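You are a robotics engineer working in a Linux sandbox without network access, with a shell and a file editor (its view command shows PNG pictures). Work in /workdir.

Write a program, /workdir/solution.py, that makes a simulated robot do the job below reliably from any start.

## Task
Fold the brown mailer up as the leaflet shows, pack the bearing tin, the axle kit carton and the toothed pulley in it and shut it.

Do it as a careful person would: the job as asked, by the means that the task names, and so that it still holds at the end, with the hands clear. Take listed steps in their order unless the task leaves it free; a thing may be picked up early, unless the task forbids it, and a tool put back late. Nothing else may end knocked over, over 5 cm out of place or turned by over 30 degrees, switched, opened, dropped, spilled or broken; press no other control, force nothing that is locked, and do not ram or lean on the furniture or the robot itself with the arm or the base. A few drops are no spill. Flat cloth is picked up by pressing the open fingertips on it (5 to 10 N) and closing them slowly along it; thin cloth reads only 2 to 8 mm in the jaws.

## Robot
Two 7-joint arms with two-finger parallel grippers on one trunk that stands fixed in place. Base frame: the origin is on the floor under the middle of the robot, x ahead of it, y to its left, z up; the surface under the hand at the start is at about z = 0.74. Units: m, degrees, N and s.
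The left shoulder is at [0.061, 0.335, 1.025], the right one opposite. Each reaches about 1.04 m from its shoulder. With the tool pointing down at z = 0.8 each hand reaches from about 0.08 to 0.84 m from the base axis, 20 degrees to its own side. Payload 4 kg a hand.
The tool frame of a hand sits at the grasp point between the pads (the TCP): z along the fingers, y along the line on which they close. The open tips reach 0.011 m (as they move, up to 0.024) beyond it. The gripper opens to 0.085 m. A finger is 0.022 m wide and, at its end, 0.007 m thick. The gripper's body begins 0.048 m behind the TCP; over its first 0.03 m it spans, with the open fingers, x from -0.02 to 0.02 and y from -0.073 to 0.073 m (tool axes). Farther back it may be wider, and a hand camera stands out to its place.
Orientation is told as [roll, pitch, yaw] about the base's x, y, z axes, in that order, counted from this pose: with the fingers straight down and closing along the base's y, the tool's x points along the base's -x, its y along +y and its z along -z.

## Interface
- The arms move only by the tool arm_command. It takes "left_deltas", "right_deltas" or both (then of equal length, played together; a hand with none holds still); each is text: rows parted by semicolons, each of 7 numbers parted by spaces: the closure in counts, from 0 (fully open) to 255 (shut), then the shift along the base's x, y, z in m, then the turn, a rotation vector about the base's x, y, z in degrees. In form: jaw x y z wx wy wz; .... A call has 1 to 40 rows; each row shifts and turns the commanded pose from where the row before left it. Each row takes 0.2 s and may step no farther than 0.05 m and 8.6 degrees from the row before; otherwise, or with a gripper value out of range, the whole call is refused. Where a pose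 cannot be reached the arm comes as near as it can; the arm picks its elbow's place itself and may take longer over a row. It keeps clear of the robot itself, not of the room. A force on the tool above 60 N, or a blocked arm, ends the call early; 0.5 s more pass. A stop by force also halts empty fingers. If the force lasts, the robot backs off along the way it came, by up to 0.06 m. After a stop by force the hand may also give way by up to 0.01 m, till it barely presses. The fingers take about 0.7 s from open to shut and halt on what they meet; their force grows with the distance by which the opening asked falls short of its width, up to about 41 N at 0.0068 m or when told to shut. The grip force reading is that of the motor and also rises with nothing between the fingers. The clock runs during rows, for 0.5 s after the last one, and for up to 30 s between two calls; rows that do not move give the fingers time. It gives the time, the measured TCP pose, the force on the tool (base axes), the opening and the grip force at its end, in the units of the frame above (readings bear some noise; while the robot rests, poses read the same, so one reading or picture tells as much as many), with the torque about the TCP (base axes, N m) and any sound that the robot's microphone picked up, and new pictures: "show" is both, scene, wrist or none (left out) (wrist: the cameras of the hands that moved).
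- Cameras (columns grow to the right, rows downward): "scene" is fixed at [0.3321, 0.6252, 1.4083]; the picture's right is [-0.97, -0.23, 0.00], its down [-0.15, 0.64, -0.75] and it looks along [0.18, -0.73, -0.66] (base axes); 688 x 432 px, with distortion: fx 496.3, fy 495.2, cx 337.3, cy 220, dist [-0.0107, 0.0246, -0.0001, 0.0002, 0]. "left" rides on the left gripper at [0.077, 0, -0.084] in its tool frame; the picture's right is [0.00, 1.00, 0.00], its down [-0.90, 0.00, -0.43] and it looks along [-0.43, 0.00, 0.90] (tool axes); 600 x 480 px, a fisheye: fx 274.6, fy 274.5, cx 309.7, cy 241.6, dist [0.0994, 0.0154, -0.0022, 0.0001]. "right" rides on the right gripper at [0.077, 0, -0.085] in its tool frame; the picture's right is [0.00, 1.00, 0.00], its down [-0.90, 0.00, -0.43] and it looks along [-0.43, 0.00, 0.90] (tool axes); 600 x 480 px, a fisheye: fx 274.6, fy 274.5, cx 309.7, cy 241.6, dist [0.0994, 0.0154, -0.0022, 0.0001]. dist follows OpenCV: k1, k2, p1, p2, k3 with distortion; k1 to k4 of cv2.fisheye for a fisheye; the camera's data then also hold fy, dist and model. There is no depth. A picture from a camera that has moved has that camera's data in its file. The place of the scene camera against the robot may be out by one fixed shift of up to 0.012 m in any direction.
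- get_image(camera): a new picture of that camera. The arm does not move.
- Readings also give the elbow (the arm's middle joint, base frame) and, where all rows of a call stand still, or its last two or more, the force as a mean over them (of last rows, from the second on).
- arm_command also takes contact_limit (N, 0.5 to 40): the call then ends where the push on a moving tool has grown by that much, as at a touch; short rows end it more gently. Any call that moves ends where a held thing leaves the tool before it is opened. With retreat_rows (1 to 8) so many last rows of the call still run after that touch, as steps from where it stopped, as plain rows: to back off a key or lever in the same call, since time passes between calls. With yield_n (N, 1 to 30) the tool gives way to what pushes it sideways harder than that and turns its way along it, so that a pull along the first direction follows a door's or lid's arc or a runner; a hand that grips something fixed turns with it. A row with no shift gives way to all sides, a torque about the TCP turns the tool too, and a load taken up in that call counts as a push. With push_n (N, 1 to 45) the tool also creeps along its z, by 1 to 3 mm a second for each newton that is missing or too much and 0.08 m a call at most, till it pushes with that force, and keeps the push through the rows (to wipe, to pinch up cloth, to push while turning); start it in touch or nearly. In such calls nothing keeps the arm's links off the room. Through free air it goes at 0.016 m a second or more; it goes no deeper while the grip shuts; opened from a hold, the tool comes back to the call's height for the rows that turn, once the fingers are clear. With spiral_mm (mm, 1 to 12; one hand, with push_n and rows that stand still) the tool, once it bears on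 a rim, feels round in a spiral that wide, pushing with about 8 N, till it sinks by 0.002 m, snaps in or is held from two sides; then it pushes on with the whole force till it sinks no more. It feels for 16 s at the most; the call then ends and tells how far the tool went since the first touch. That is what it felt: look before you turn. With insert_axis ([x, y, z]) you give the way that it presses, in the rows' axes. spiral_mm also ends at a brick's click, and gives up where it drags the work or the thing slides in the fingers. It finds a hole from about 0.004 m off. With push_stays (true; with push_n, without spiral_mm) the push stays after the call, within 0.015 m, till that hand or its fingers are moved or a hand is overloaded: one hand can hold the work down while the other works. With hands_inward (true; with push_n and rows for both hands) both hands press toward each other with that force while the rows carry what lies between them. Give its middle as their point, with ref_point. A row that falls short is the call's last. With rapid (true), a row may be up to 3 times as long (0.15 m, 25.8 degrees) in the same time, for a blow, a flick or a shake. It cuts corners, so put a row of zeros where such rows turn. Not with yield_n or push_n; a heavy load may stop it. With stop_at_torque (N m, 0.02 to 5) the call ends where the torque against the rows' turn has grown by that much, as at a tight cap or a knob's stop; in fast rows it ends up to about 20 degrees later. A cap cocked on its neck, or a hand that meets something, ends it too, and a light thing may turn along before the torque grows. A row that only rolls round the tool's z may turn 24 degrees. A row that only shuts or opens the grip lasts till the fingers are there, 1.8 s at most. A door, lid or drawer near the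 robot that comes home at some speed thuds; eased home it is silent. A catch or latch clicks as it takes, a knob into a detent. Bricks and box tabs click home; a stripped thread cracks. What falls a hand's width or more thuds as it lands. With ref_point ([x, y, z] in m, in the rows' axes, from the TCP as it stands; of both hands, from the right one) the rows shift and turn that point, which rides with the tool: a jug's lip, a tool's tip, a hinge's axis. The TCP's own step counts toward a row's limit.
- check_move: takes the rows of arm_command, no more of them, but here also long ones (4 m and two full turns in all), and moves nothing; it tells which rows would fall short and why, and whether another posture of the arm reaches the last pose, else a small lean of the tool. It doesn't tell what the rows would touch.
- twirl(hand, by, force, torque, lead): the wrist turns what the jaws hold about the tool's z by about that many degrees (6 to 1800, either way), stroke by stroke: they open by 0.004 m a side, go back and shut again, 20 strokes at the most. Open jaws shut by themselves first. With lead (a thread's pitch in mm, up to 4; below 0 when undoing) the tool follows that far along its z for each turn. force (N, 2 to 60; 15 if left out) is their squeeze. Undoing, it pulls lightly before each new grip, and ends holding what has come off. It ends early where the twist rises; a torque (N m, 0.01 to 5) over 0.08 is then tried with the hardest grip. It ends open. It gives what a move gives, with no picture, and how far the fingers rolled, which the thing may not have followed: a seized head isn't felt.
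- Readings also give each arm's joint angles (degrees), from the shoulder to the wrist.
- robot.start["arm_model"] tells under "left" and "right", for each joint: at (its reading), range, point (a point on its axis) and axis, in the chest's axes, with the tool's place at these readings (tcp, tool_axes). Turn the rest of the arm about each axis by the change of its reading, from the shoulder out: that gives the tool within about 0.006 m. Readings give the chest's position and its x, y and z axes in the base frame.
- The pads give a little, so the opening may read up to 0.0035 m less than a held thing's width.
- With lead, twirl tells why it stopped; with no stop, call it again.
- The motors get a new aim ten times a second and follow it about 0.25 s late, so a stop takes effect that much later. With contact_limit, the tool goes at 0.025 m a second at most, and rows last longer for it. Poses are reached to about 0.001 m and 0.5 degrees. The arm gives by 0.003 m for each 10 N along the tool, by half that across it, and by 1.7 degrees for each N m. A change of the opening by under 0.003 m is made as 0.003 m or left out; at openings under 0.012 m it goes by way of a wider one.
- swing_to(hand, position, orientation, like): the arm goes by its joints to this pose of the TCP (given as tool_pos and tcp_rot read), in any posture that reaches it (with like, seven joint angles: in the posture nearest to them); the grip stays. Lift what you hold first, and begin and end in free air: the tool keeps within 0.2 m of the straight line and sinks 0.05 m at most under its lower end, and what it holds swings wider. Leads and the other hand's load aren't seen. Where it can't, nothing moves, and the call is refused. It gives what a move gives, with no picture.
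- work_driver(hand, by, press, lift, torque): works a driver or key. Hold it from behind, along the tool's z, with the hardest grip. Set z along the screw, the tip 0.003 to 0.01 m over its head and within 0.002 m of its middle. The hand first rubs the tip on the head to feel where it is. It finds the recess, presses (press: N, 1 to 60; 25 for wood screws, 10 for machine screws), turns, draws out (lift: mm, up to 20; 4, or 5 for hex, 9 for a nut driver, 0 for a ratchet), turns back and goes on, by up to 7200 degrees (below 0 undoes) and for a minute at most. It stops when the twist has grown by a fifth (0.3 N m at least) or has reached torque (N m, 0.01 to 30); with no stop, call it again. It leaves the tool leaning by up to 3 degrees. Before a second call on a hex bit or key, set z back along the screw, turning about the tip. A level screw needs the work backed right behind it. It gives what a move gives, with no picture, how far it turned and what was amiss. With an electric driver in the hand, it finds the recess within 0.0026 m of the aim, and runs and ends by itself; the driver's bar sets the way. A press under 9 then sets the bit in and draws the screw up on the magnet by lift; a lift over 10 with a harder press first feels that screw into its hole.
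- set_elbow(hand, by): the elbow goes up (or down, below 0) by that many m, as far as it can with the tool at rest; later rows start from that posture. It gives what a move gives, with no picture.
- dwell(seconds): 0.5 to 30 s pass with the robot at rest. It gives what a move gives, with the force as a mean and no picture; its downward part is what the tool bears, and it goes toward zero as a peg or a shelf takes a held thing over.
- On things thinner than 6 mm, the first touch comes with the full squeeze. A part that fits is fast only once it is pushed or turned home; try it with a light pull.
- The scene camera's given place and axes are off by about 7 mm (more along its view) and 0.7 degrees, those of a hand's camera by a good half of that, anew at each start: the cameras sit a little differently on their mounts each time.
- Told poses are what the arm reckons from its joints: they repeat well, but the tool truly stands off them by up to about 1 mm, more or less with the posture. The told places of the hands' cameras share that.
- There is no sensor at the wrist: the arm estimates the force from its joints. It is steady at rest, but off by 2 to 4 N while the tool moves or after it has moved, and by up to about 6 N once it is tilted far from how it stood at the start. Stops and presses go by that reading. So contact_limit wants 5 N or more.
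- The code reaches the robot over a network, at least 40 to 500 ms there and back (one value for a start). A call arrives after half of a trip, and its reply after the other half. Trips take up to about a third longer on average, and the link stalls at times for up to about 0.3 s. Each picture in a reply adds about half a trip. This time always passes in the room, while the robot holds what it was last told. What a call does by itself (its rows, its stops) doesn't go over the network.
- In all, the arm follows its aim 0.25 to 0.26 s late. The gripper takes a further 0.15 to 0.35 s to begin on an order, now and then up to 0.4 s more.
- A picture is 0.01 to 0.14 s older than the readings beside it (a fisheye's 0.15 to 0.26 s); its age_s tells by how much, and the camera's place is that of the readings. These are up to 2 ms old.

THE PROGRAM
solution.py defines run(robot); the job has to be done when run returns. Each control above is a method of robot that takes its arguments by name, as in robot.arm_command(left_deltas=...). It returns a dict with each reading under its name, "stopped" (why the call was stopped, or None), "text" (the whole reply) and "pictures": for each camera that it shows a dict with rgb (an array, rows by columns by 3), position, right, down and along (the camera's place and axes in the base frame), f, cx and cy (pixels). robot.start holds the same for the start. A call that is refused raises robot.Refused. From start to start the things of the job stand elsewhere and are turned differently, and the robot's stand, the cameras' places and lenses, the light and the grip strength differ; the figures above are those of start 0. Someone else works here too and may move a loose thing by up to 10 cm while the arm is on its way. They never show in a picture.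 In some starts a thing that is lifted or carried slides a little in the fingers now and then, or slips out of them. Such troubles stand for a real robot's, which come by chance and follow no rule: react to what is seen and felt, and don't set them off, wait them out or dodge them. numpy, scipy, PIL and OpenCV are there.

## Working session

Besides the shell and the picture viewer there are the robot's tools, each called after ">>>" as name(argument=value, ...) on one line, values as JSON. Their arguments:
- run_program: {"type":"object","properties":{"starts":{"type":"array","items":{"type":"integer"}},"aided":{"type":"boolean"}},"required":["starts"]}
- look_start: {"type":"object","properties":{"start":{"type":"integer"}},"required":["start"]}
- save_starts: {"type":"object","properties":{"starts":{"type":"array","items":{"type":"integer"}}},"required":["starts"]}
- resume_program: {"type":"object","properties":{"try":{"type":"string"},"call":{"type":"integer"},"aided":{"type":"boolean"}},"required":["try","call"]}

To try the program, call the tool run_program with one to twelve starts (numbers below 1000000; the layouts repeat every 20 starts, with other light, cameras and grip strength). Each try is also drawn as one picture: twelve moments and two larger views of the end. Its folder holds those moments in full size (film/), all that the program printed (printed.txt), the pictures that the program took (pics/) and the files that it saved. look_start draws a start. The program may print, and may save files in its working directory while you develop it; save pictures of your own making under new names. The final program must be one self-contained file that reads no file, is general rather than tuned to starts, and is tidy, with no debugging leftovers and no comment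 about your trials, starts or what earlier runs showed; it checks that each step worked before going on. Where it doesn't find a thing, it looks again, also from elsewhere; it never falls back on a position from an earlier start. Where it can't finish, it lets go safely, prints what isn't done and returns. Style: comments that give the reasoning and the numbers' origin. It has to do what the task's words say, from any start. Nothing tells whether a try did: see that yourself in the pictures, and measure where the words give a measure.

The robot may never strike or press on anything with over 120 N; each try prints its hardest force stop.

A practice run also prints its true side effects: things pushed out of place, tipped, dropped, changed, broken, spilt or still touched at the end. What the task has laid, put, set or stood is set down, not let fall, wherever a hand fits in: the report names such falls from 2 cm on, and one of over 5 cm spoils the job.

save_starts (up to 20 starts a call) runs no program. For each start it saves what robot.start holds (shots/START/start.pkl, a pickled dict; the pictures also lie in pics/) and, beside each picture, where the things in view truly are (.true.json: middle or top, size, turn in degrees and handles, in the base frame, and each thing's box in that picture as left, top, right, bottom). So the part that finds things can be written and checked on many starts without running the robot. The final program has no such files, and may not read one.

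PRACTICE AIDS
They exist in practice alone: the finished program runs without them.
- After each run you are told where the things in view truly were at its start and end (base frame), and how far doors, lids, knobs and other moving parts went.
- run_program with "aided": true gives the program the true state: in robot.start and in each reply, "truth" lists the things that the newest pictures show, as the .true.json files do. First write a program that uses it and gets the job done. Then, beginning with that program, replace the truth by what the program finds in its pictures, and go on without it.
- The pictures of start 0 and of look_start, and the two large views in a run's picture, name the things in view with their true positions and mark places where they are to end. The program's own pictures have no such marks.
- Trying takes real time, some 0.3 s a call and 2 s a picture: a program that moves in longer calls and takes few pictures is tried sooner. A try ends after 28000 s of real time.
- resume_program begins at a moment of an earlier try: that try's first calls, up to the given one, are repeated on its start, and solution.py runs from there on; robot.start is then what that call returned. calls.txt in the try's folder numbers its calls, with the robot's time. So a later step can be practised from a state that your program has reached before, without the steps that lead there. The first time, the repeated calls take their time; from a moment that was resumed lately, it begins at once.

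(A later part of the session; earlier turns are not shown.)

View /workdir/dev/v/a.png

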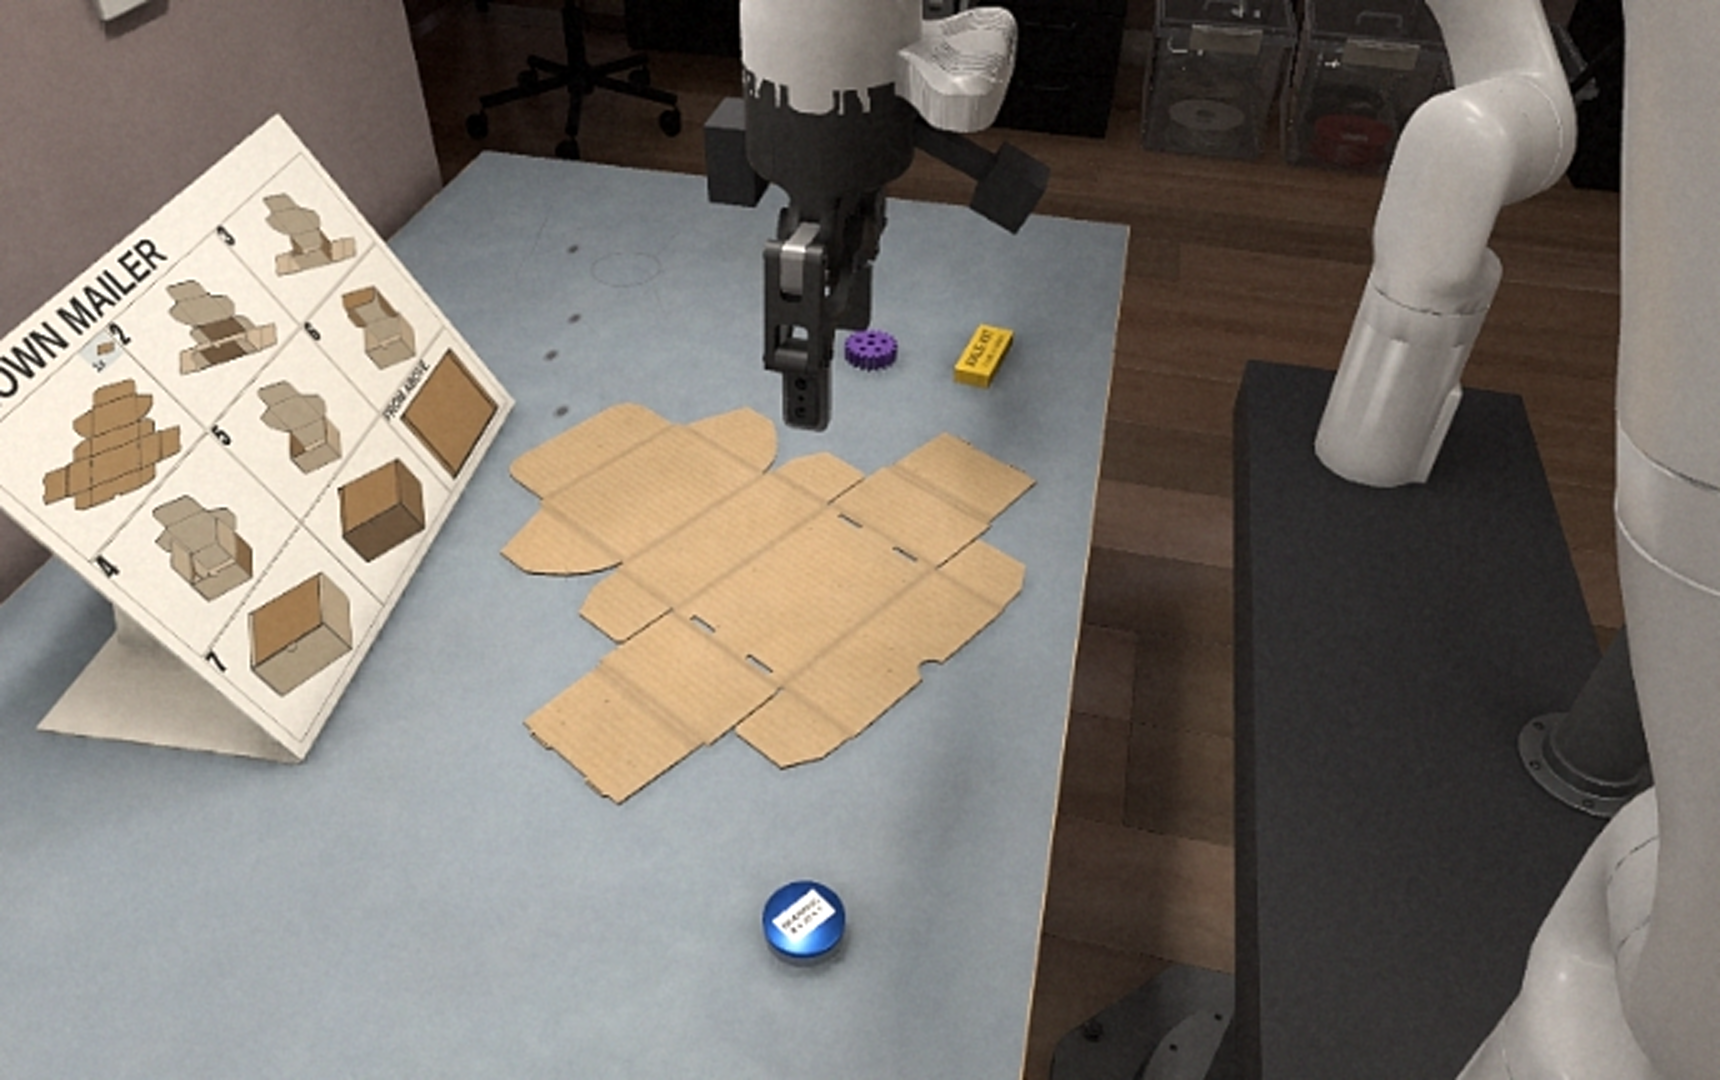

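View /workdir/dev/v/scene0.png

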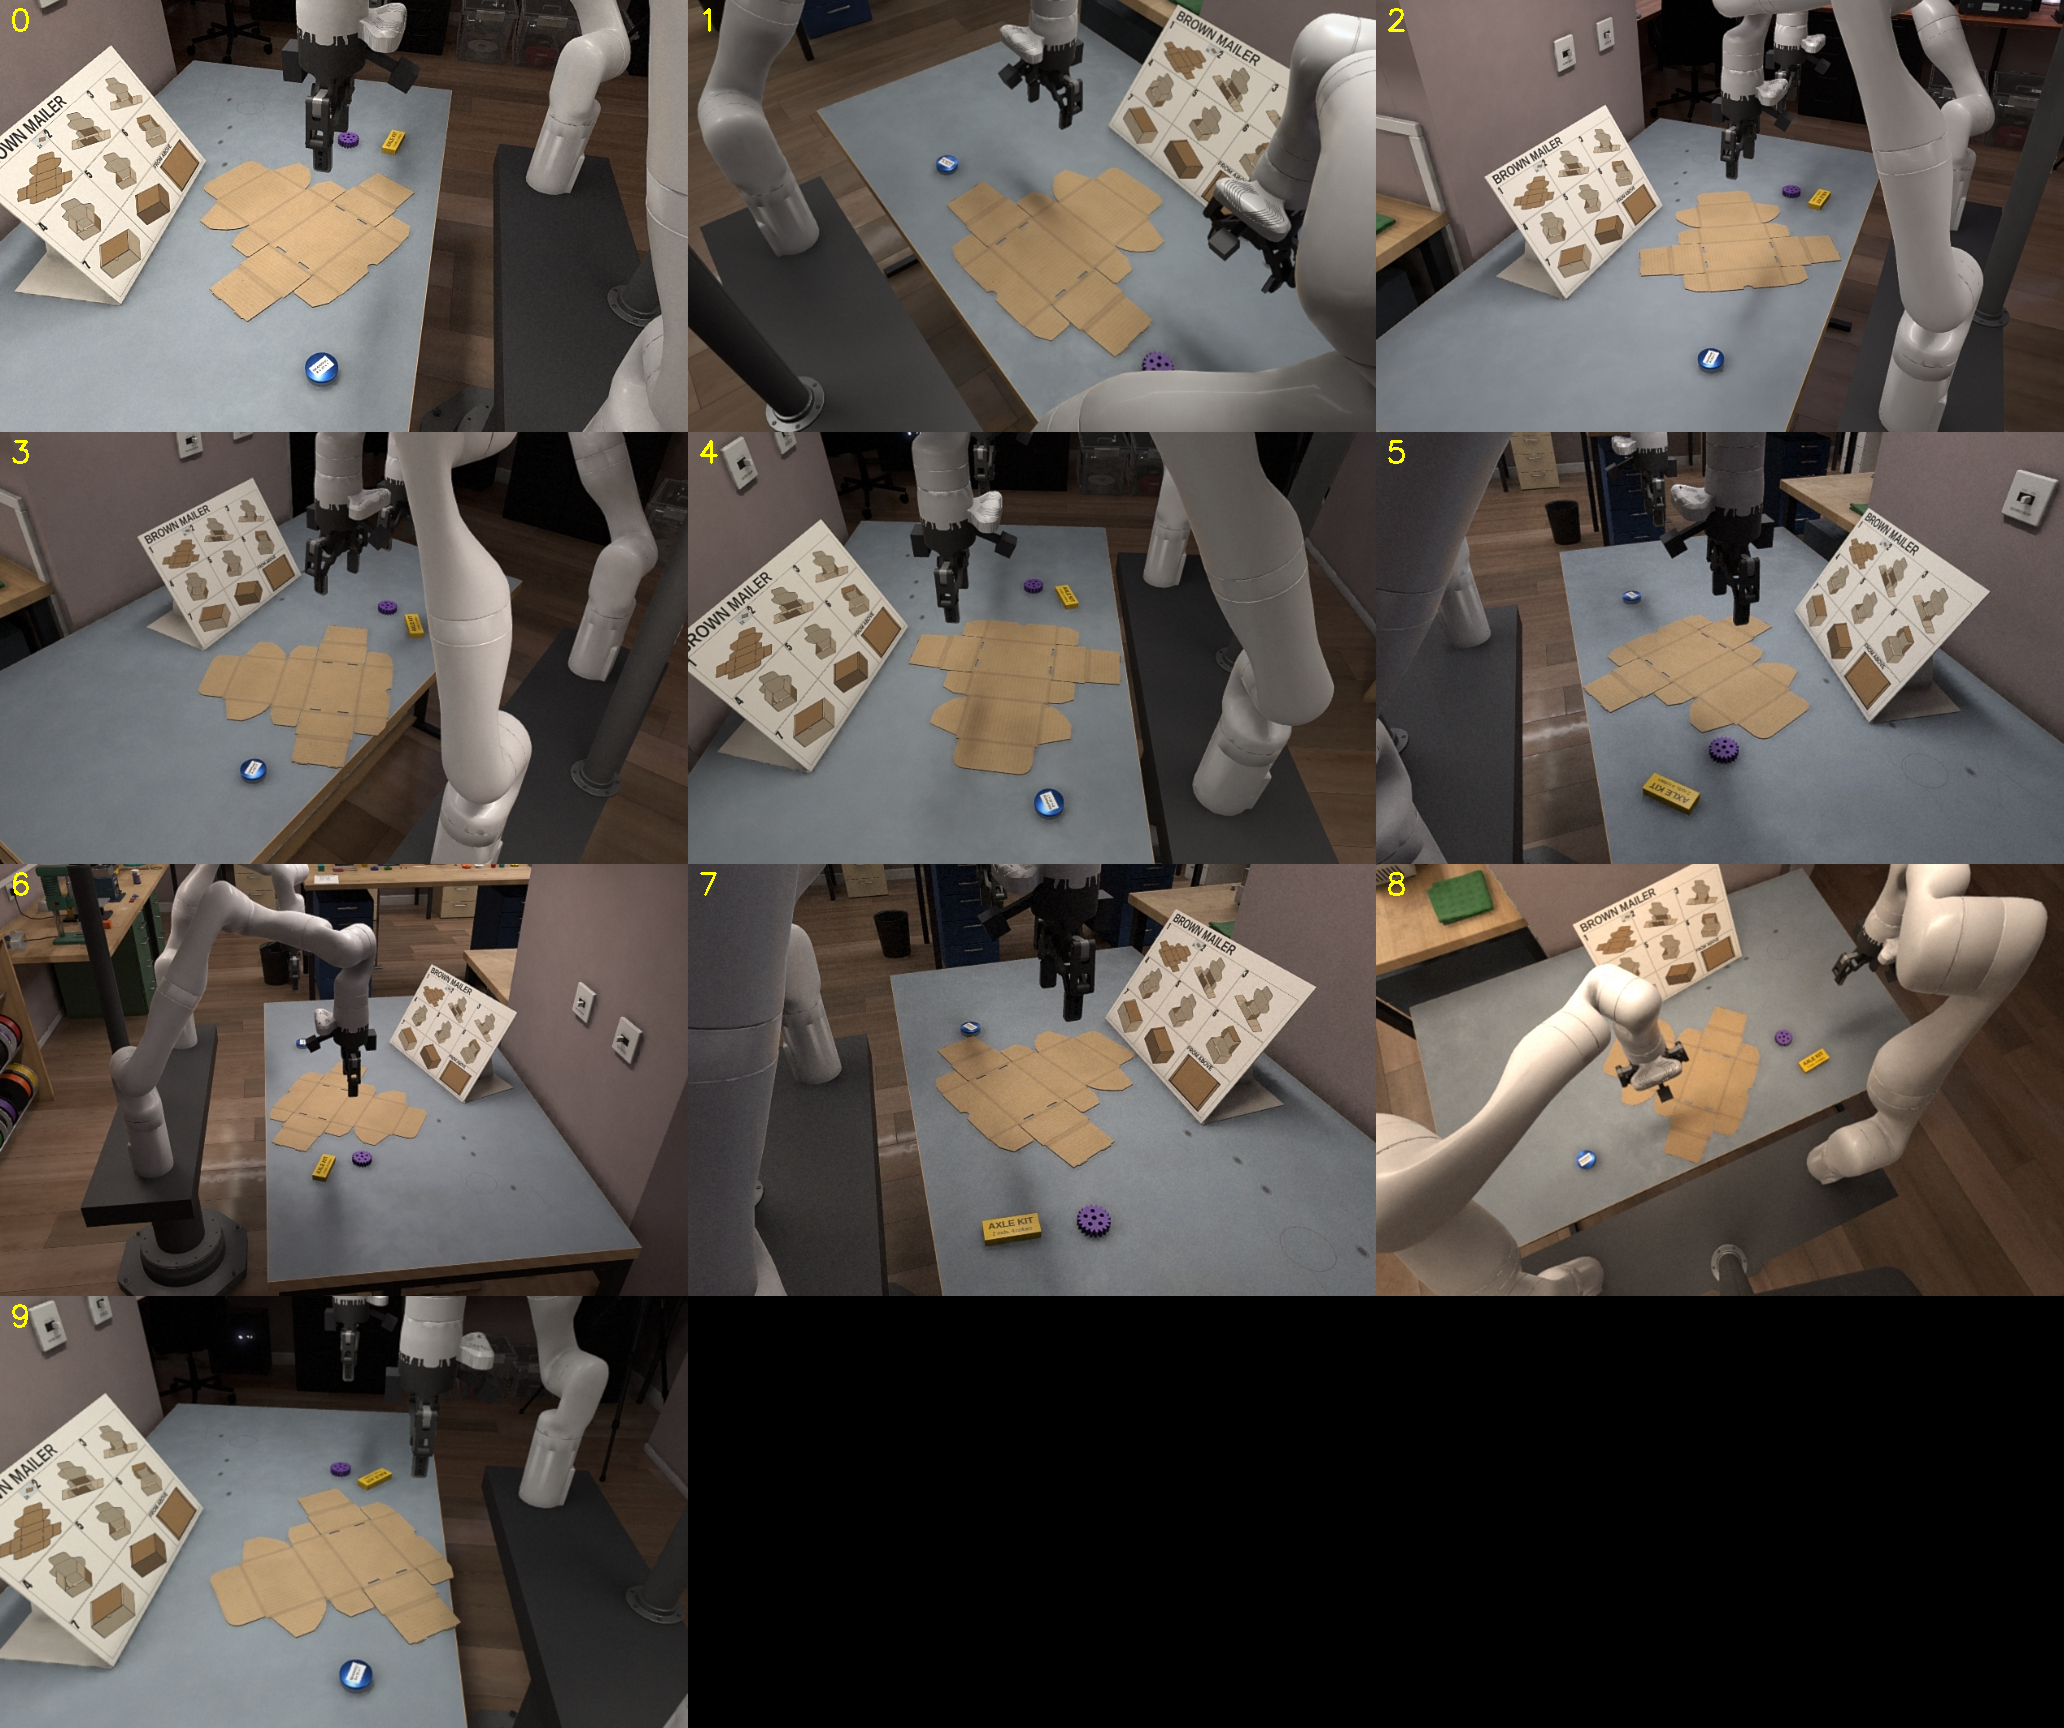

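View /workdir/dev/v/scene1.png

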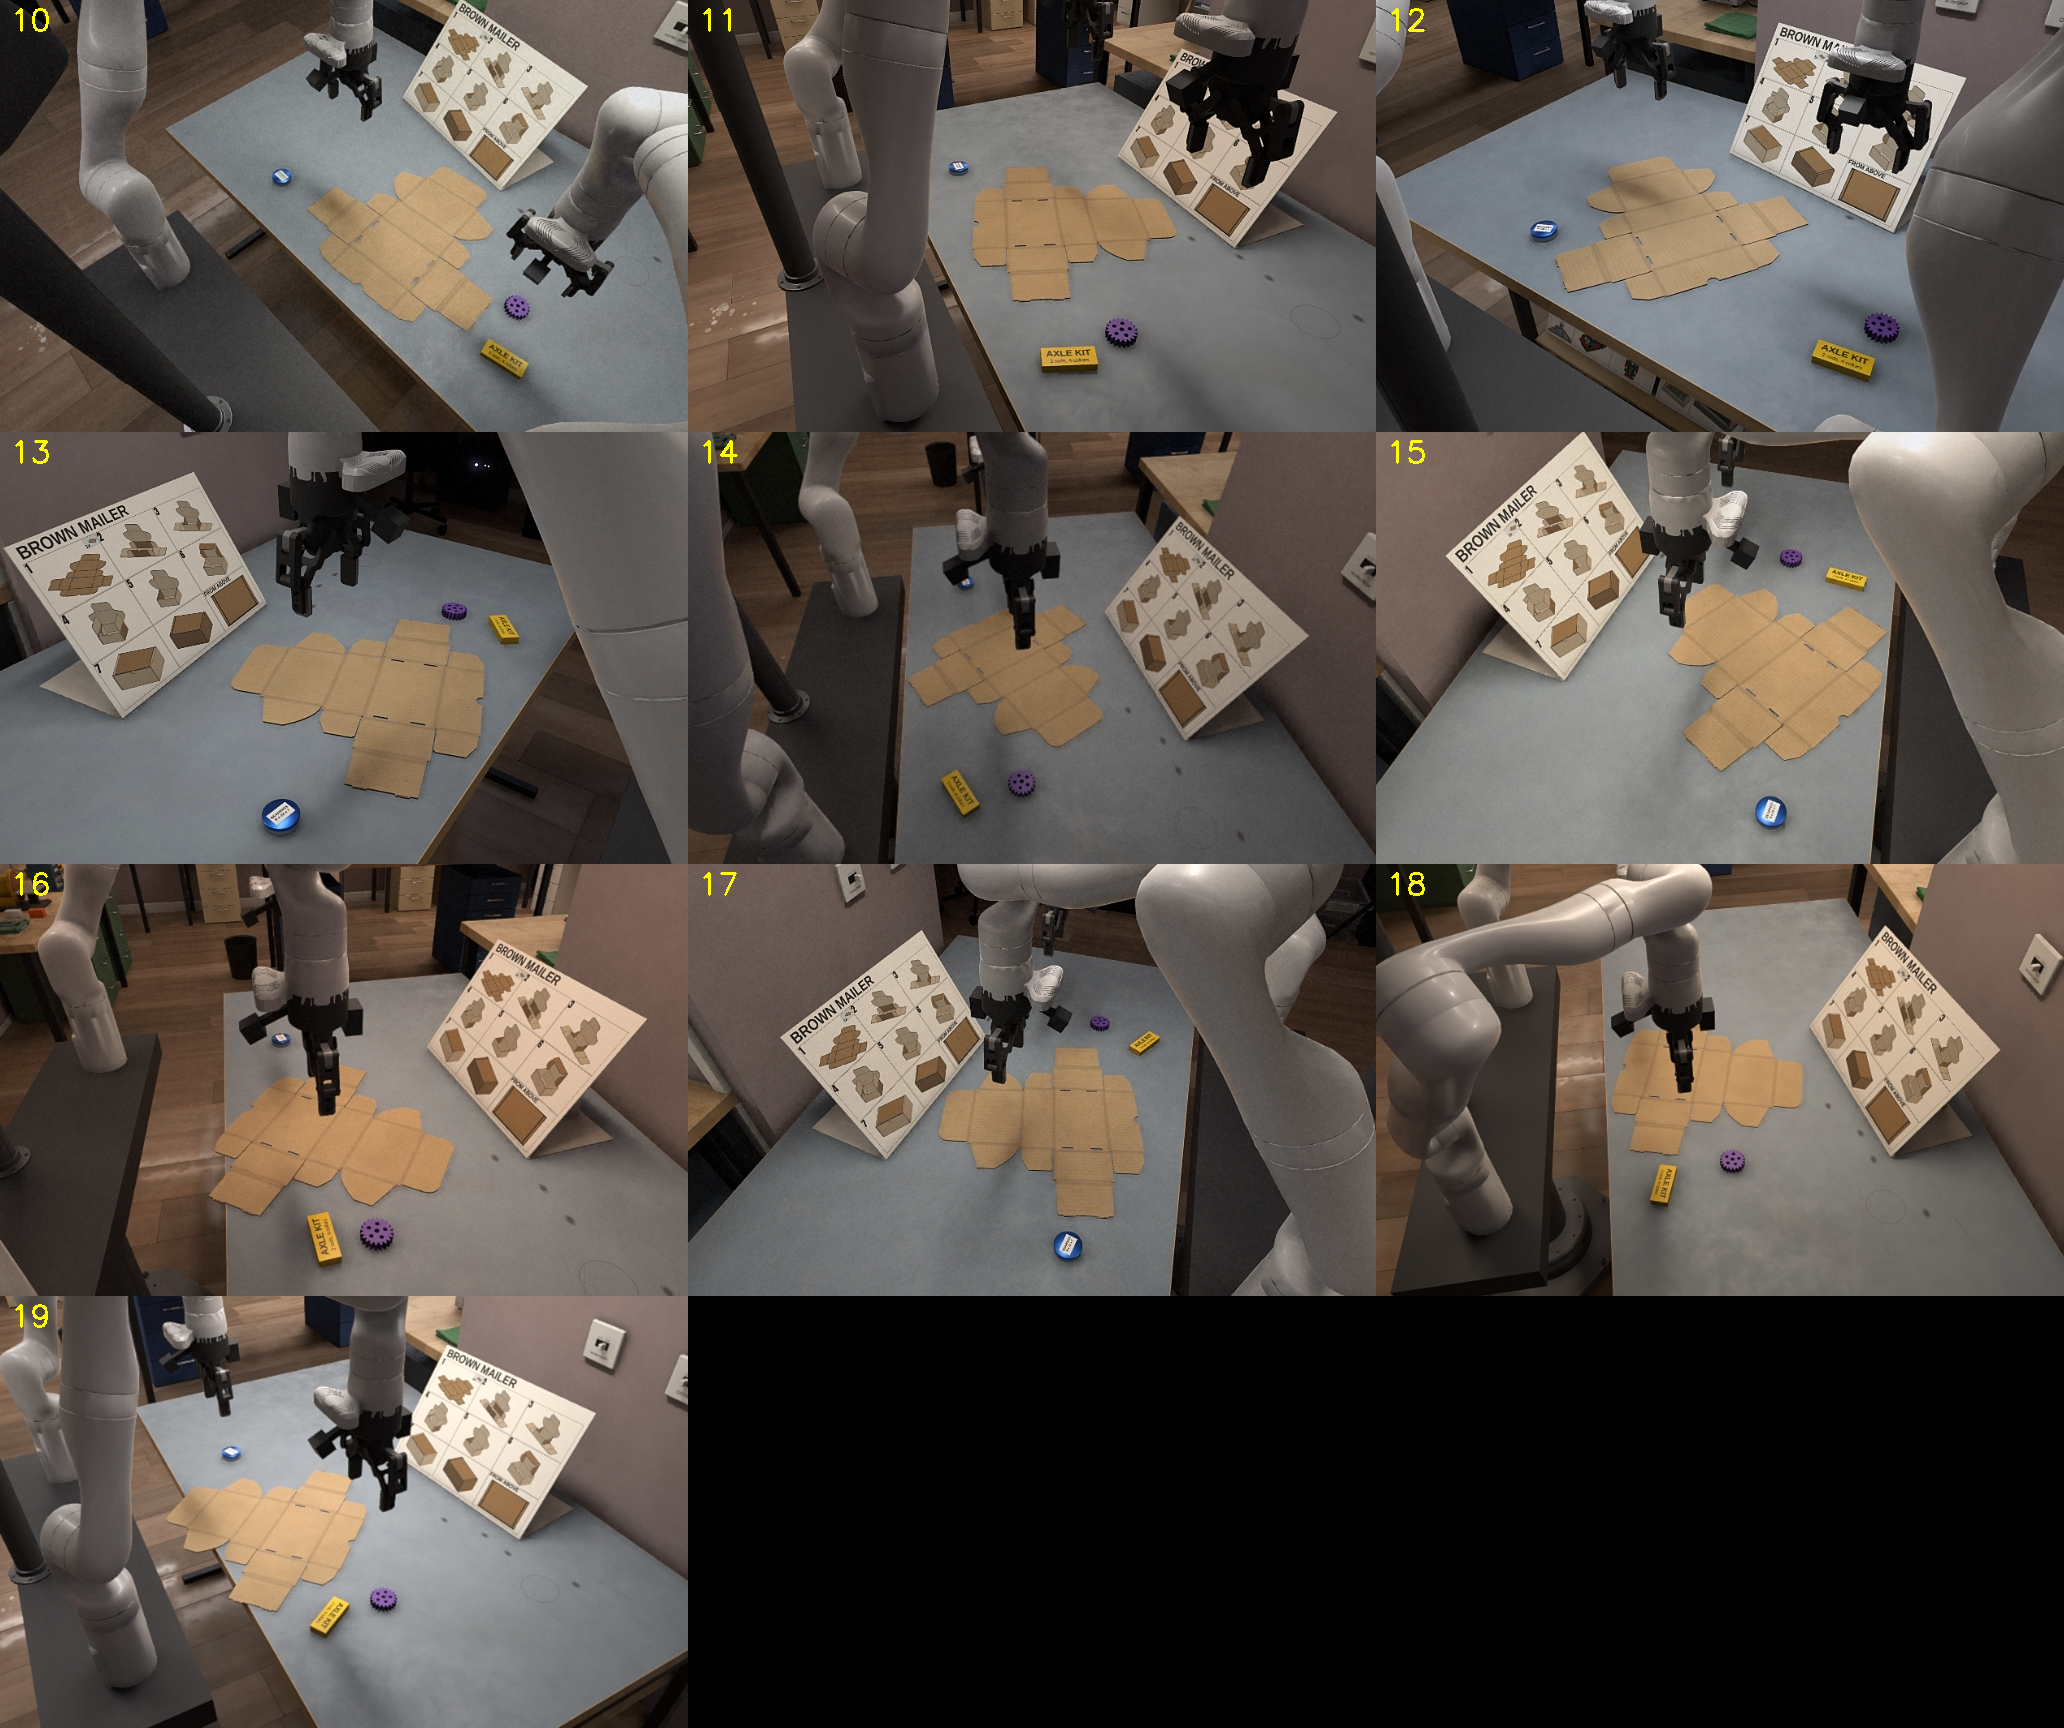

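```bash
cd /workdir; cat > dev/geo.py <<'E'
import json,pickle,numpy as np
np.set_printoptions(precision=4,suppress=True,linewidth=200)
allp={}
for i in range(20):
    T={}
    for c in ['scene','left','right']:
        for t in json.load(open(f'shots/{i}/pics/000_{c}.true.json'))['things']: T[t['name']]=t
    m=T['brown mailer']
    s=pickle.load(open(f'shots/{i}/start.pkl','rb'))
    print(i,m['centre'],m['size'],m['yaw'],[ (k[:6],T[k]['centre'][:2],T[k]['size'],T[k].get('yaw')) for k in T if not k.startswith('brown')], s['chest position'])
    a=np.radians(m['yaw']); R=np.array([[np.cos(a),np.sin(a),0],[-np.sin(a),np.cos(a),0],[0,0,1]])
    for k,t in T.items():
        if k.startswith('brown mailer '):
            for f in ['centre','pivot','top']:
                if f in t: allp.setdefault((k,f),[]).append(R@(np.array(t[f])-m['centre']))
            if 'handles' in t: allp.setdefault((k,'h'),[]).append(R@(np.array(t['handles'][0])-m['centre']))
            if 'axis' in t: allp.setdefault((k,'axis'),[]).append(R@(np.array(t['axis'])))
            if 'shut_open' in t: allp.setdefault((k,'so'),[]).append(t['shut_open']+[t['now']])
for k in sorted(allp): print(k,len(allp[k]),np.mean(allp[k],0),np.std(allp[k],0))
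E
python3 dev/geo.py
```

```text
0 [0.5, -0.044, 0.741] [0.176, 0.113, 0.003] -119.0 [('bearin', [0.429, 0.243], [0.049, 0.049, 0.016], -124.0), ('axle k', [0.413, -0.395], [0.084, 0.034, 0.016], -99.0), ('toothe', [0.521, -0.379], [0.051, 0.051, 0.016], -81.0)] [0.0002, -0.0001, 1.0248]
1 [0.428, 0.007, 0.741] [0.176, 0.113, 0.003] -82.0 [('bearin', [0.405, 0.327], [0.049, 0.049, 0.016], -68.0), ('axle k', [0.384, -0.326], [0.084, 0.034, 0.016], -92.0), ('toothe', [0.452, -0.284], [0.051, 0.051, 0.016], -103.0)] [0.0001, -0.0001, 1.0246]
2 [0.481, 0.004, 0.741] [0.176, 0.113, 0.003] -150.0 [('bearin', [0.411, 0.342], [0.049, 0.049, 0.016], -89.0), ('axle k', [0.368, -0.309], [0.084, 0.034, 0.016], 84.0), ('toothe', [0.45, -0.322], [0.051, 0.051, 0.016], -100.0)] [-0.0001, -0.0, 1.0249]
3 [0.493, 0.085, 0.741] [0.176, 0.113, 0.003] -62.0 [('bearin', [0.465, 0.377], [0.049, 0.049, 0.016], -74.0), ('axle k', [0.469, -0.22], [0.084, 0.034, 0.016], -49.0), ('toothe', [0.568, -0.25], [0.051, 0.051, 0.016], -108.0)] [0.0001, 0.0001, 1.0248]
4 [0.435, 0.016, 0.741] [0.176, 0.113, 0.003] -5.0 [('bearin', [0.354, 0.375], [0.049, 0.049, 0.016], -66.0), ('axle k', [0.318, -0.217], [0.084, 0.034, 0.016], 109.0), ('toothe', [0.406, -0.261], [0.051, 0.051, 0.016], -117.0)] [-0.0001, -0.0001, 1.0247]
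5 [0.524, 0.109, 0.741] [0.176, 0.113, 0.003] -156.0 [('bearin', [0.456, 0.397], [0.049, 0.049, 0.016], -64.0), ('axle k', [0.396, -0.254], [0.084, 0.034, 0.016], 134.0), ('toothe', [0.505, -0.194], [0.051, 0.051, 0.016], -82.0)] [-0.0, 0.0002, 1.0246]
6 [0.514, -0.091, 0.741] [0.176, 0.113, 0.003] -119.0 [('bearin', [0.473, 0.263], [0.049, 0.049, 0.016], -96.0), ('axle k', [0.485, -0.393], [0.084, 0.034, 0.016], 66.0), ('toothe', [0.585, -0.37], [0.051, 0.051, 0.016], -58.0)] [0.0001, -0.0001, 1.0246]
7 [0.452, 0.142, 0.741] [0.176, 0.113, 0.003] -68.0 [('bearin', [0.41, 0.399], [0.049, 0.049, 0.016], -59.0), ('axle k', [0.356, -0.185], [0.084, 0.034, 0.016], -6.0), ('toothe', [0.479, -0.206], [0.051, 0.051, 0.016], -67.0)] [0.0, -0.0001, 1.0246]
8 [0.401, -0.146, 0.741] [0.176, 0.113, 0.003] -42.0 [('bearin', [0.325, 0.238], [0.049, 0.049, 0.016], -79.0), ('axle k', [0.325, -0.444], [0.084, 0.034, 0.016], -83.0), ('toothe', [0.426, -0.4], [0.051, 0.051, 0.016], -69.0)] [-0.0002, 0.0001, 1.0247]
9 [0.447, -0.094, 0.741] [0.176, 0.113, 0.003] -58.0 [('bearin', [0.447, 0.2], [0.049, 0.049, 0.016], -105.0), ('axle k', [0.441, -0.357], [0.084, 0.034, 0.016], 47.0), ('toothe', [0.527, -0.395], [0.051, 0.051, 0.016], -79.0)] [-0.0, -0.0, 1.0246]
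10 [0.463, 0.014, 0.741] [0.176, 0.113, 0.003] -86.0 [('bearin', [0.413, 0.363], [0.049, 0.049, 0.016], -91.0), ('axle k', [0.435, -0.304], [0.084, 0.034, 0.016], -79.0), ('toothe', [0.547, -0.26], [0.051, 0.051, 0.016], -85.0)] [-0.0, -0.0, 1.0248]
11 [0.405, -0.031, 0.741] [0.176, 0.113, 0.003] -112.0 [('bearin', [0.331, 0.245], [0.049, 0.049, 0.016], -93.0), ('axle k', [0.298, -0.382], [0.084, 0.034, 0.016], -22.0), ('toothe', [0.4, -0.372], [0.051, 0.051, 0.016], -92.0), ('mailer', [0.827, -0.075], [0.42, 0.193, 0.265], -91.0)] [0.0001, 0.0001, 1.0247]
12 [0.492, 0.151, 0.741] [0.176, 0.113, 0.003] -32.0 [('bearin', [0.356, 0.379], [0.049, 0.049, 0.016], -64.0), ('axle k', [0.39, -0.207], [0.084, 0.034, 0.016], -81.0), ('toothe', [0.482, -0.23], [0.051, 0.051, 0.016], -102.0)] [0.0001, 0.0, 1.025]
13 [0.516, -0.08, 0.741] [0.176, 0.113, 0.003] -69.0 [('bearin', [0.513, 0.252], [0.049, 0.049, 0.016], -98.0), ('axle k', [0.455, -0.354], [0.084, 0.034, 0.016], 129.0), ('toothe', [0.565, -0.364], [0.051, 0.051, 0.016], -86.0)] [-0.0, -0.0002, 1.0247]
14 [0.426, 0.104, 0.741] [0.176, 0.113, 0.003] -153.0 [('bearin', [0.351, 0.383], [0.049, 0.049, 0.016], -79.0), ('axle k', [0.305, -0.26], [0.084, 0.034, 0.016], -63.0), ('toothe', [0.42, -0.257], [0.051, 0.051, 0.016], -111.0)] [-0.0002, -0.0002, 1.0248]
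15 [0.364, 0.019, 0.741] [0.176, 0.113, 0.003] -122.0 [('bearin', [0.35, 0.292], [0.049, 0.049, 0.016], -97.0), ('axle k', [0.298, -0.279], [0.084, 0.034, 0.016], 173.0), ('toothe', [0.428, -0.317], [0.051, 0.051, 0.016], -102.0)] [-0.0001, -0.0001, 1.0247]
16 [0.49, 0.0, 0.741] [0.176, 0.113, 0.003] -126.0 [('bearin', [0.486, 0.337], [0.049, 0.049, 0.016], -76.0), ('axle k', [0.486, -0.285], [0.084, 0.034, 0.016], 93.0), ('toothe', [0.567, -0.293], [0.051, 0.051, 0.016], -72.0)] [0.0, -0.0001, 1.0248]
17 [0.409, 0.014, 0.741] [0.176, 0.113, 0.003] -75.0 [('bearin', [0.366, 0.307], [0.049, 0.049, 0.016], -100.0), ('axle k', [0.308, -0.274], [0.084, 0.034, 0.016], -119.0), ('toothe', [0.432, -0.321], [0.051, 0.051, 0.016], -67.0)] [-0.0001, 0.0, 1.0247]
18 [0.45, -0.016, 0.741] [0.176, 0.113, 0.003] -107.0 [('bearin', [0.411, 0.3], [0.049, 0.049, 0.016], -92.0), ('axle k', [0.397, -0.324], [0.084, 0.034, 0.016], -109.0), ('toothe', [0.54, -0.289], [0.051, 0.051, 0.016], -73.0)] [-0.0001, 0.0001, 1.0249]
19 [0.47, -0.15, 0.741] [0.176, 0.113, 0.003] 42.0 [('bearin', [0.448, 0.204], [0.049, 0.049, 0.016], -69.0), ('axle k', [0.411, -0.405], [0.084, 0.034, 0.016], -150.0), ('toothe', [0.521, -0.416], [0.051, 0.051, 0.016], -103.0)] [-0.0, 0.0, 1.0249]
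('brown mailer back wall', 'axis') 15 [ 1.0009 -0.0013  0.    ] [0.0021 0.0072 0.    ]
('brown mailer back wall', 'centre') 15 [-0.0001  0.0912  0.    ] [0.0007 0.0004 0.    ]
('brown mailer back wall', 'pivot') 15 [0.     0.0565 0.    ] [0.0005 0.0004 0.    ]
('brown mailer back wall', 'so') 15 [90.  0.  0.] [0. 0. 0.]
('brown mailer front wall', 'axis') 10 [-1.0001 -0.0017  0.    ] [0.0024 0.0067 0.    ]
('brown mailer front wall', 'centre') 10 [ 0.0002 -0.0909  0.    ] [0.0007 0.0004 0.    ]
('brown mailer front wall', 'pivot') 10 [ 0.0002 -0.0568  0.    ] [0.0005 0.0004 0.    ]
('brown mailer front wall', 'so') 10 [90.  0.  0.] [0. 0. 0.]
('brown mailer inside', 'top') 20 [-0.      0.0041  0.002 ] [0.0004 0.0003 0.    ]
('brown mailer left back ear', 'axis') 15 [0.0009 1.0008 0.    ] [0.0077 0.0022 0.    ]
('brown mailer left back ear', 'centre') 15 [-0.1102  0.0896  0.    ] [0.0007 0.0009 0.    ]
('brown mailer left back ear', 'h') 15 [-0.1295  0.0856  0.    ] [0.0007 0.0009 0.    ]
('brown mailer left back ear', 'pivot') 15 [-0.085   0.0916  0.    ] [0.0007 0.0007 0.    ]
('brown mailer left back ear', 'so') 15 [90.  0.  0.] [0. 0. 0.]
('brown mailer left front ear', 'axis') 17 [0.002  1.0002 0.    ] [0.0072 0.0021 0.    ]
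('brown mailer left front ear', 'centre') 17 [-0.1102 -0.0895  0.    ] [0.0006 0.0009 0.    ]
('brown mailer left front ear', 'h') 17 [-0.1295 -0.0857  0.    ] [0.0006 0.0008 0.    ]
('brown mailer left front ear', 'pivot') 17 [-0.085  -0.0917  0.    ] [0.0006 0.0005 0.    ]
('brown mailer left front ear', 'so') 17 [90.  0.  0.] [0. 0. 0.]
('brown mailer left inner wall', 'axis') 16 [0.0013 1.0003 0.    ] [0.0071 0.0022 0.    ]
('brown mailer left inner wall', 'centre') 16 [-0.1982 -0.0001  0.    ] [0.0004 0.0012 0.    ]
('brown mailer left inner wall', 'h') 16 [-0.2244  0.      0.    ] [0.0003 0.0014 0.    ]
('brown mailer left inner wall', 'pivot') 16 [-0.164  -0.0001  0.    ] [0.0004 0.0009 0.    ]
('brown mailer left inner wall', 'so') 16 [90.  0.  0.] [0. 0. 0.]
('brown mailer left lid wing', 'axis') 11 [0.0034 1.001  0.    ] [0.0065 0.002  0.    ]
('brown mailer left lid wing', 'centre') 11 [-0.1026  0.1804  0.    ] [0.0012 0.0009 0.    ]
('brown mailer left lid wing', 'h') 11 [-0.129   0.1912  0.    ] [0.0011 0.0007 0.    ]
('brown mailer left lid wing', 'pivot') 11 [-0.077   0.1788  0.    ] [0.001  0.0008 0.    ]
('brown mailer left lid wing', 'so') 11 [90.  0.  0.] [0. 0. 0.]
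('brown mailer left outer wall', 'axis') 18 [0.0012 1.0006 0.    ] [0.0067 0.0022 0.    ]
('brown mailer left outer wall', 'centre') 18 [-0.123  0.     0.   ] [0.0003 0.0008 0.    ]
('brown mailer left outer wall', 'pivot') 18 [-0.0883 -0.0001  0.    ] [0.0004 0.0007 0.    ]
('brown mailer left outer wall', 'so') 18 [90.  0.  0.] [0. 0. 0.]
('brown mailer left wall top', 'axis') 18 [0.0012 1.0006 0.    ] [0.0067 0.0022 0.    ]
('brown mailer left wall top', 'centre') 18 [-0.1607  0.      0.    ] [0.0005 0.001  0.    ]
('brown mailer left wall top', 'pivot') 18 [-0.1573  0.      0.    ] [0.0004 0.0011 0.    ]
('brown mailer left wall top', 'so') 18 [90.  0.  0.] [0. 0. 0.]
('brown mailer lid', 'axis') 14 [ 1.0005 -0.0029  0.    ] [0.0023 0.0062 0.    ]
('brown mailer lid', 'centre') 14 [0.0002 0.1805 0.    ] [0.001  0.0004 0.    ]
('brown mailer lid', 'pivot') 14 [0.0001 0.1256 0.    ] [0.0008 0.0004 0.    ]
('brown mailer lid', 'so') 14 [90.  0.  0.] [0. 0. 0.]
('brown mailer right back ear', 'axis') 15 [-0.001  -1.0005  0.    ] [0.0064 0.0021 0.    ]
('brown mailer right back ear', 'centre') 15 [0.1102 0.0896 0.    ] [0.0007 0.0007 0.    ]
('brown mailer right back ear', 'h') 15 [0.1293 0.0858 0.    ] [0.0008 0.0007 0.    ]
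('brown mailer right back ear', 'pivot') 15 [0.0848 0.0917 0.    ] [0.0007 0.0005 0.    ]
('brown mailer right back ear', 'so') 15 [90.  0.  0.] [0. 0. 0.]
('brown mailer right front ear', 'axis') 11 [ 0.0008 -1.0008  0.    ] [0.007  0.0022 0.    ]
('brown mailer right front ear', 'centre') 11 [ 0.1103 -0.0898  0.    ] [0.0006 0.0006 0.    ]
('brown mailer right front ear', 'h') 11 [ 0.1294 -0.0857  0.    ] [0.0007 0.0007 0.    ]
('brown mailer right front ear', 'pivot') 11 [ 0.0851 -0.0917  0.    ] [0.0005 0.0005 0.    ]
('brown mailer right front ear', 'so') 11 [90.  0.  0.] [0. 0. 0.]
('brown mailer right inner wall', 'axis') 12 [-0.002  -1.0009  0.    ] [0.0075 0.0021 0.    ]
('brown mailer right inner wall', 'centre') 12 [ 0.1982 -0.0003  0.    ] [0.0004 0.0011 0.    ]
('brown mailer right inner wall', 'h') 12 [ 0.2246 -0.0003  0.    ] [0.0004 0.0013 0.    ]
('brown mailer right inner wall', 'pivot') 12 [ 0.1643 -0.0002  0.    ] [0.0004 0.0009 0.    ]
('brown mailer right inner wall', 'so') 12 [90.  0.  0.] [0. 0. 0.]
('brown mailer right lid wing', 'axis') 11 [-0.0028 -1.0004  0.    ] [0.0059 0.0024 0.    ]
('brown mailer right lid wing', 'centre') 11 [0.1032 0.1801 0.    ] [0.0008 0.0006 0.    ]
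('brown mailer right lid wing', 'h') 11 [0.1295 0.1909 0.    ] [0.0008 0.0008 0.    ]
('brown mailer right lid wing', 'pivot') 11 [0.0775 0.1787 0.    ] [0.001  0.0006 0.    ]
('brown mailer right lid wing', 'so') 11 [90.  0.  0.] [0. 0. 0.]
('brown mailer right outer wall', 'axis') 12 [ 0.0002 -1.0011  0.    ] [0.0071 0.0019 0.    ]
('brown mailer right outer wall', 'centre') 12 [ 0.123 -0.     0.   ] [0.0004 0.0008 0.    ]
('brown mailer right outer wall', 'pivot') 12 [ 0.0884 -0.0001  0.    ] [0.0003 0.0006 0.    ]
('brown mailer right outer wall', 'so') 12 [90.  0.  0.] [0. 0. 0.]
('brown mailer right wall top', 'axis') 13 [-0.0012 -1.0011  0.    ] [0.0076 0.0021 0.    ]
('brown mailer right wall top', 'centre') 13 [ 0.1609 -0.0001  0.    ] [0.0003 0.0011 0.    ]
('brown mailer right wall top', 'pivot') 13 [ 0.1574 -0.      0.    ] [0.0003 0.0009 0.    ]
('brown mailer right wall top', 'so') 13 [90.  0.  0.] [0. 0. 0.]
('brown mailer tuck flap', 'axis') 11 [ 1.0003 -0.0021  0.    ] [0.0024 0.0064 0.    ]
('brown mailer tuck flap', 'centre') 11 [-0.0001  0.2661  0.    ] [0.0014 0.0004 0.    ]
('brown mailer tuck flap', 'h') 11 [0.     0.2893 0.    ] [0.0016 0.0005 0.    ]
('brown mailer tuck flap', 'pivot') 11 [0.0001 0.2351 0.    ] [0.0013 0.0003 0.    ]
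('brown mailer tuck flap', 'so') 11 [90.  0.  0.] [0. 0. 0.]
```

```bash
cd /workdir; cat > solution.py <<'E'
import numpy as np
def run(robot):
    print(robot.start.keys())
    print([a for a in dir(robot) if not a.startswith('_')])
    import inspect
    for t in robot.start.get('truth',[]): print(t)
    # look at leaflet
    try:
        r=robot.swing_to(hand='left',position=[0.70,0.0,0.98],orientation=[0,-25,0])
        print(r['text'])
        r=robot.get_image(camera='left'); print(r.keys()); print(r['text'])
        r=robot.swing_to(hand='left',position=[0.52,-0.04,0.90],orientation=[0,0,0])
        r=robot.get_image(camera='left')
        r=robot.arm_command(left_deltas='255 0 0 0 0 0 0;255 0 0 0 0 0 0',show='both')
        print(r['text'])
        r=robot.swing_to(hand='left',position=[0.58,-0.04,0.92],orientation=[0,20,0])
        r=robot.get_image(camera='left')
        r=robot.swing_to(hand='right',position=[0.45,-0.30,0.92],orientation=[0,0,0])
        r=robot.swing_to(hand='left',position=[0.45,0.10,0.92],orientation=[0,0,0])
        r=robot.get_image(camera='right')
        r=robot.get_image(camera='scene')
    except robot.Refused as e:
        print('refused',e)
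E
```

```text
(no output)
```

>>> run_program(starts=[10], aided=true)

```text
start 10: the program ran to its end; ended at 8 s after 6 calls; force stops 0; side effects: none; picture: runs/002_start10/film.png
truly, at the start (base frame, m): brown mailer middle [0.463, 0.014, 0.741], turned -86.0 degrees; bearing tin middle [0.413, 0.363, 0.748], turned -91.0 degrees; brown mailer inside top [0.467, 0.015, 0.743], turned -86.0 degrees; axle kit carton middle [0.435, -0.304, 0.748], turned -79.0 degrees; toothed pulley middle [0.547, -0.26, 0.748], turned -85.0 degrees; brown mailer right inner wall middle [0.477, -0.183, 0.741], turned to 0.0 degrees (shut 90.0, open 0.0); brown mailer right wall top middle [0.474, -0.146, 0.741], turned to 0.0 degrees (shut 90.0, open 0.0); brown mailer left inner wall middle [0.448, 0.212, 0.741], turned to 0.0 degrees (shut 90.0, open 0.0); brown mailer right outer wall middle [0.472, -0.108, 0.741], turned to -0.0 degrees (shut 90.0, open 0.0); brown mailer left wall top middle [0.451, 0.175, 0.741], turned to 0.0 degrees (shut 90.0, open 0.0); brown mailer left outer wall middle [0.454, 0.137, 0.741], turned to -0.0 degrees (shut 90.0, open 0.0); brown mailer left back ear middle [0.544, 0.131, 0.741], turned to 0.0 degrees (shut 90.0, open 0.0); brown mailer right front ear middle [0.381, -0.102, 0.741], turned to -0.0 degrees (shut 90.0, open 0.0); brown mailer right back ear middle [0.56, -0.089, 0.741], turned to 0.0 degrees (shut 90.0, open 0.0); brown mailer left lid wing middle [0.635, 0.13, 0.741], turned to 0.0 degrees (shut 90.0, open 0.0); brown mailer left front ear middle [0.365, 0.117, 0.741], turned to -0.0 degrees (shut 90.0, open 0.0)
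truly, at the end (base frame, m): brown mailer middle [0.463, 0.014, 0.741], turned -86.0 degrees; bearing tin middle [0.413, 0.363, 0.748], turned -91.0 degrees; brown mailer inside top [0.467, 0.015, 0.743], turned -86.0 degrees; axle kit carton middle [0.435, -0.304, 0.748], turned -79.0 degrees; toothed pulley middle [0.547, -0.26, 0.748], turned -85.0 degrees; brown mailer right back ear middle [0.56, -0.089, 0.741], turned to 0.0 degrees (shut 90.0, open 0.0); brown mailer back wall middle [0.554, 0.021, 0.741], turned to -0.0 degrees (shut 90.0, open 0.0); brown mailer right outer wall middle [0.472, -0.108, 0.741], turned to -0.0 degrees (shut 90.0, open 0.0); brown mailer right wall top middle [0.474, -0.146, 0.741], turned to 0.0 degrees (shut 90.0, open 0.0); brown mailer right lid wing middle [0.65, -0.075, 0.741], turned to 0.0 degrees (shut 90.0, open 0.0); brown mailer lid middle [0.643, 0.028, 0.741], turned to -0.0 degrees (shut 90.0, open 0.0); brown mailer right inner wall middle [0.477, -0.183, 0.741], turned to 0.0 degrees (shut 90.0, open 0.0); brown mailer right front ear middle [0.381, -0.102, 0.741], turned to -0.0 degrees (shut 90.0, open 0.0); brown mailer front wall middle [0.372, 0.008, 0.741], turned to 0.0 degrees (shut 90.0, open 0.0); brown mailer left back ear middle [0.544, 0.131, 0.741], turned to 0.0 degrees (shut 90.0, open 0.0); brown mailer left outer wall middle [0.454, 0.137, 0.741], turned to -0.0 degrees (shut 90.0, open 0.0)
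truly, parts that move: brown mailer right inner wall turns from 90 (shut) to 0 (open) degrees: 0 at the start, 0 to 0 on the way, 0 at the end; brown mailer right wall top turns from 90 (shut) to 0 (open) degrees: 0 at the start, 0 to 0 on the way, 0 at the end; brown mailer left inner wall turns from 90 (shut) to 0 (open) degrees: 0 at the start, 0 to 0 on the way, 0 at the end; brown mailer right outer wall turns from 90 (shut) to 0 (open) degrees: -0 at the start, -0 to -0 on the way, -0 at the end; brown mailer left wall top turns from 90 (shut) to 0 (open) degrees: 0 at the start, 0 to 0 on the way, 0 at the end; brown mailer left outer wall turns from 90 (shut) to 0 (open) degrees: -0 at the start, -0 to -0 on the way, -0 at the end; brown mailer left back ear turns from 90 (shut) to 0 (open) degrees: 0 at the start, 0 to 0 on the way, 0 at the end; brown mailer right front ear turns from 90 (shut) to 0 (open) degrees: -0 at the start, -0 to -0 on the way, -0 at the end
81, -0.102, 0.741], 'handles': [[0.387, -0.121, 0.741]], 'moves': 'turns', 'axis': [-1.0, -0.07, 0.0], 'pivot': [0.377, -0.077, 0.741], 'now': -0.0, 'shut_open': [90.0, 0.0]}
{'name': 'brown mailer right back ear', 'centre': [0.56, -0.089, 0.741], 'handles': [[0.558, -0.108, 0.741]], 'moves': 'turns', 'axis': [-1.0, -0.07, 0.0], 'pivot': [0.56, -0.064, 0.741], 'now': 0.0, 'shut_open': [90.0, 0.0]}
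{'name': 'brown mailer left lid wing', 'centre': [0.635, 0.13, 0.741], 'handles': [[0.644, 0.157, 0.741]], 'moves': 'turns', 'axis': [1.0, 0.07, 0.0], 'pivot': [0.635, 0.104, 0.741], 'now': 0.0, 'shut_open': [90.0, 0.0]}
{'name': 'brown mailer left front ear', 'centre': [0.365, 0.117, 0.741], 'handles': [[0.368, 0.137, 0.741]], 'moves': 'turns', 'axis': [1.0, 0.07, 0.0], 'pivot': [0.365, 0.092, 0.741], 'now': -0.0, 'shut_open': [90.0, 0.0]}
time_s: 2.3
left_tool_pos: [0.6994, -0.0003, 0.9788]
left_tcp_rot: [0.2, -24.8, 0.0]
left_wrist_force: [0.2, 0.6, 0.2]
left_ft_torque: [-0.09, 0.32, -0.06]
left_finger_gap: 0.0852
left_grasp_force: 0.0
left_joint angles: [21.7, 48.1, -27.5, 55.1, 39.5, 63.9, 129.9]
left_elbow: [0.3512, 0.2199, 1.308]
right_tool_pos: [0.4766, -0.2606, 0.9972]
right_tcp_rot: [0.1, 0.0, -0.1]
right_wrist_force: [0.2, 0.2, -1.3]
right_ft_torque: [-0.03, 0.07, -0.07]
right_finger_gap: 0.0852
right_grasp_force: 0.0
right_joint angles: [-26.8, 27.2, -53.9, 92.6, 22.7, 72.0, 148.6]
right_elbow: [0.224, -0.422, 1.4021]
chest position: [-0.0, -0.0, 1.0248]
chest axes: [[1.0, -0.0001, 0.0], [0.0001, 1.0, 0.0], [0.0, 0.0, 1.0]]
dict_keys(['stopped', 'text', 'taken', 'truth', 'pictures'])
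taken
time_s: 6.9
left_tool_pos: [0.52, -0.0397, 0.9003]
left_tcp_rot: [0.1, 0.0, -0.2]
left_wrist_force: [0.5, 1.0, 0.8]
left_mean force: [0.44, 0.96, 0.82]
left_ft_torque: [-0.06, -0.01, -0.1]
left_finger_gap: 0.0
left_grasp_force: 15.2
left_joint angles: [23.2, 49.4, -34.1, 65.3, 26.6, 72.7, 124.6]
left_elbow: [0.3541, 0.211, 1.301]
right_tool_pos: [0.4766, -0.2604, 0.9972]
right_tcp_rot: [0.1, 0.0, -0.1]
right_wrist_force: [0.1, 0.1, -1.2]
right_mean force: [0.17, 0.16, -1.2]
right_ft_torque: [-0.01, 0.06, -0.07]
right_finger_gap: 0.0852
right_grasp_force: 0.1
right_joint angles: [-26.8, 27.2, -53.9, 92.6, 22.7, 72.0, 148.6]
right_elbow: [0.224, -0.4219, 1.4021]
left joints allow a turn about the tool's z of: [60.0, -340.0]
chest position: [-0.0, -0.0, 1.0248]
chest axes: [[1.0, 0.0, 0.0], [0.0, 1.0, 0.0], [0.0, 0.0, 1.0]]
refused it found no way there; nothing moved
```

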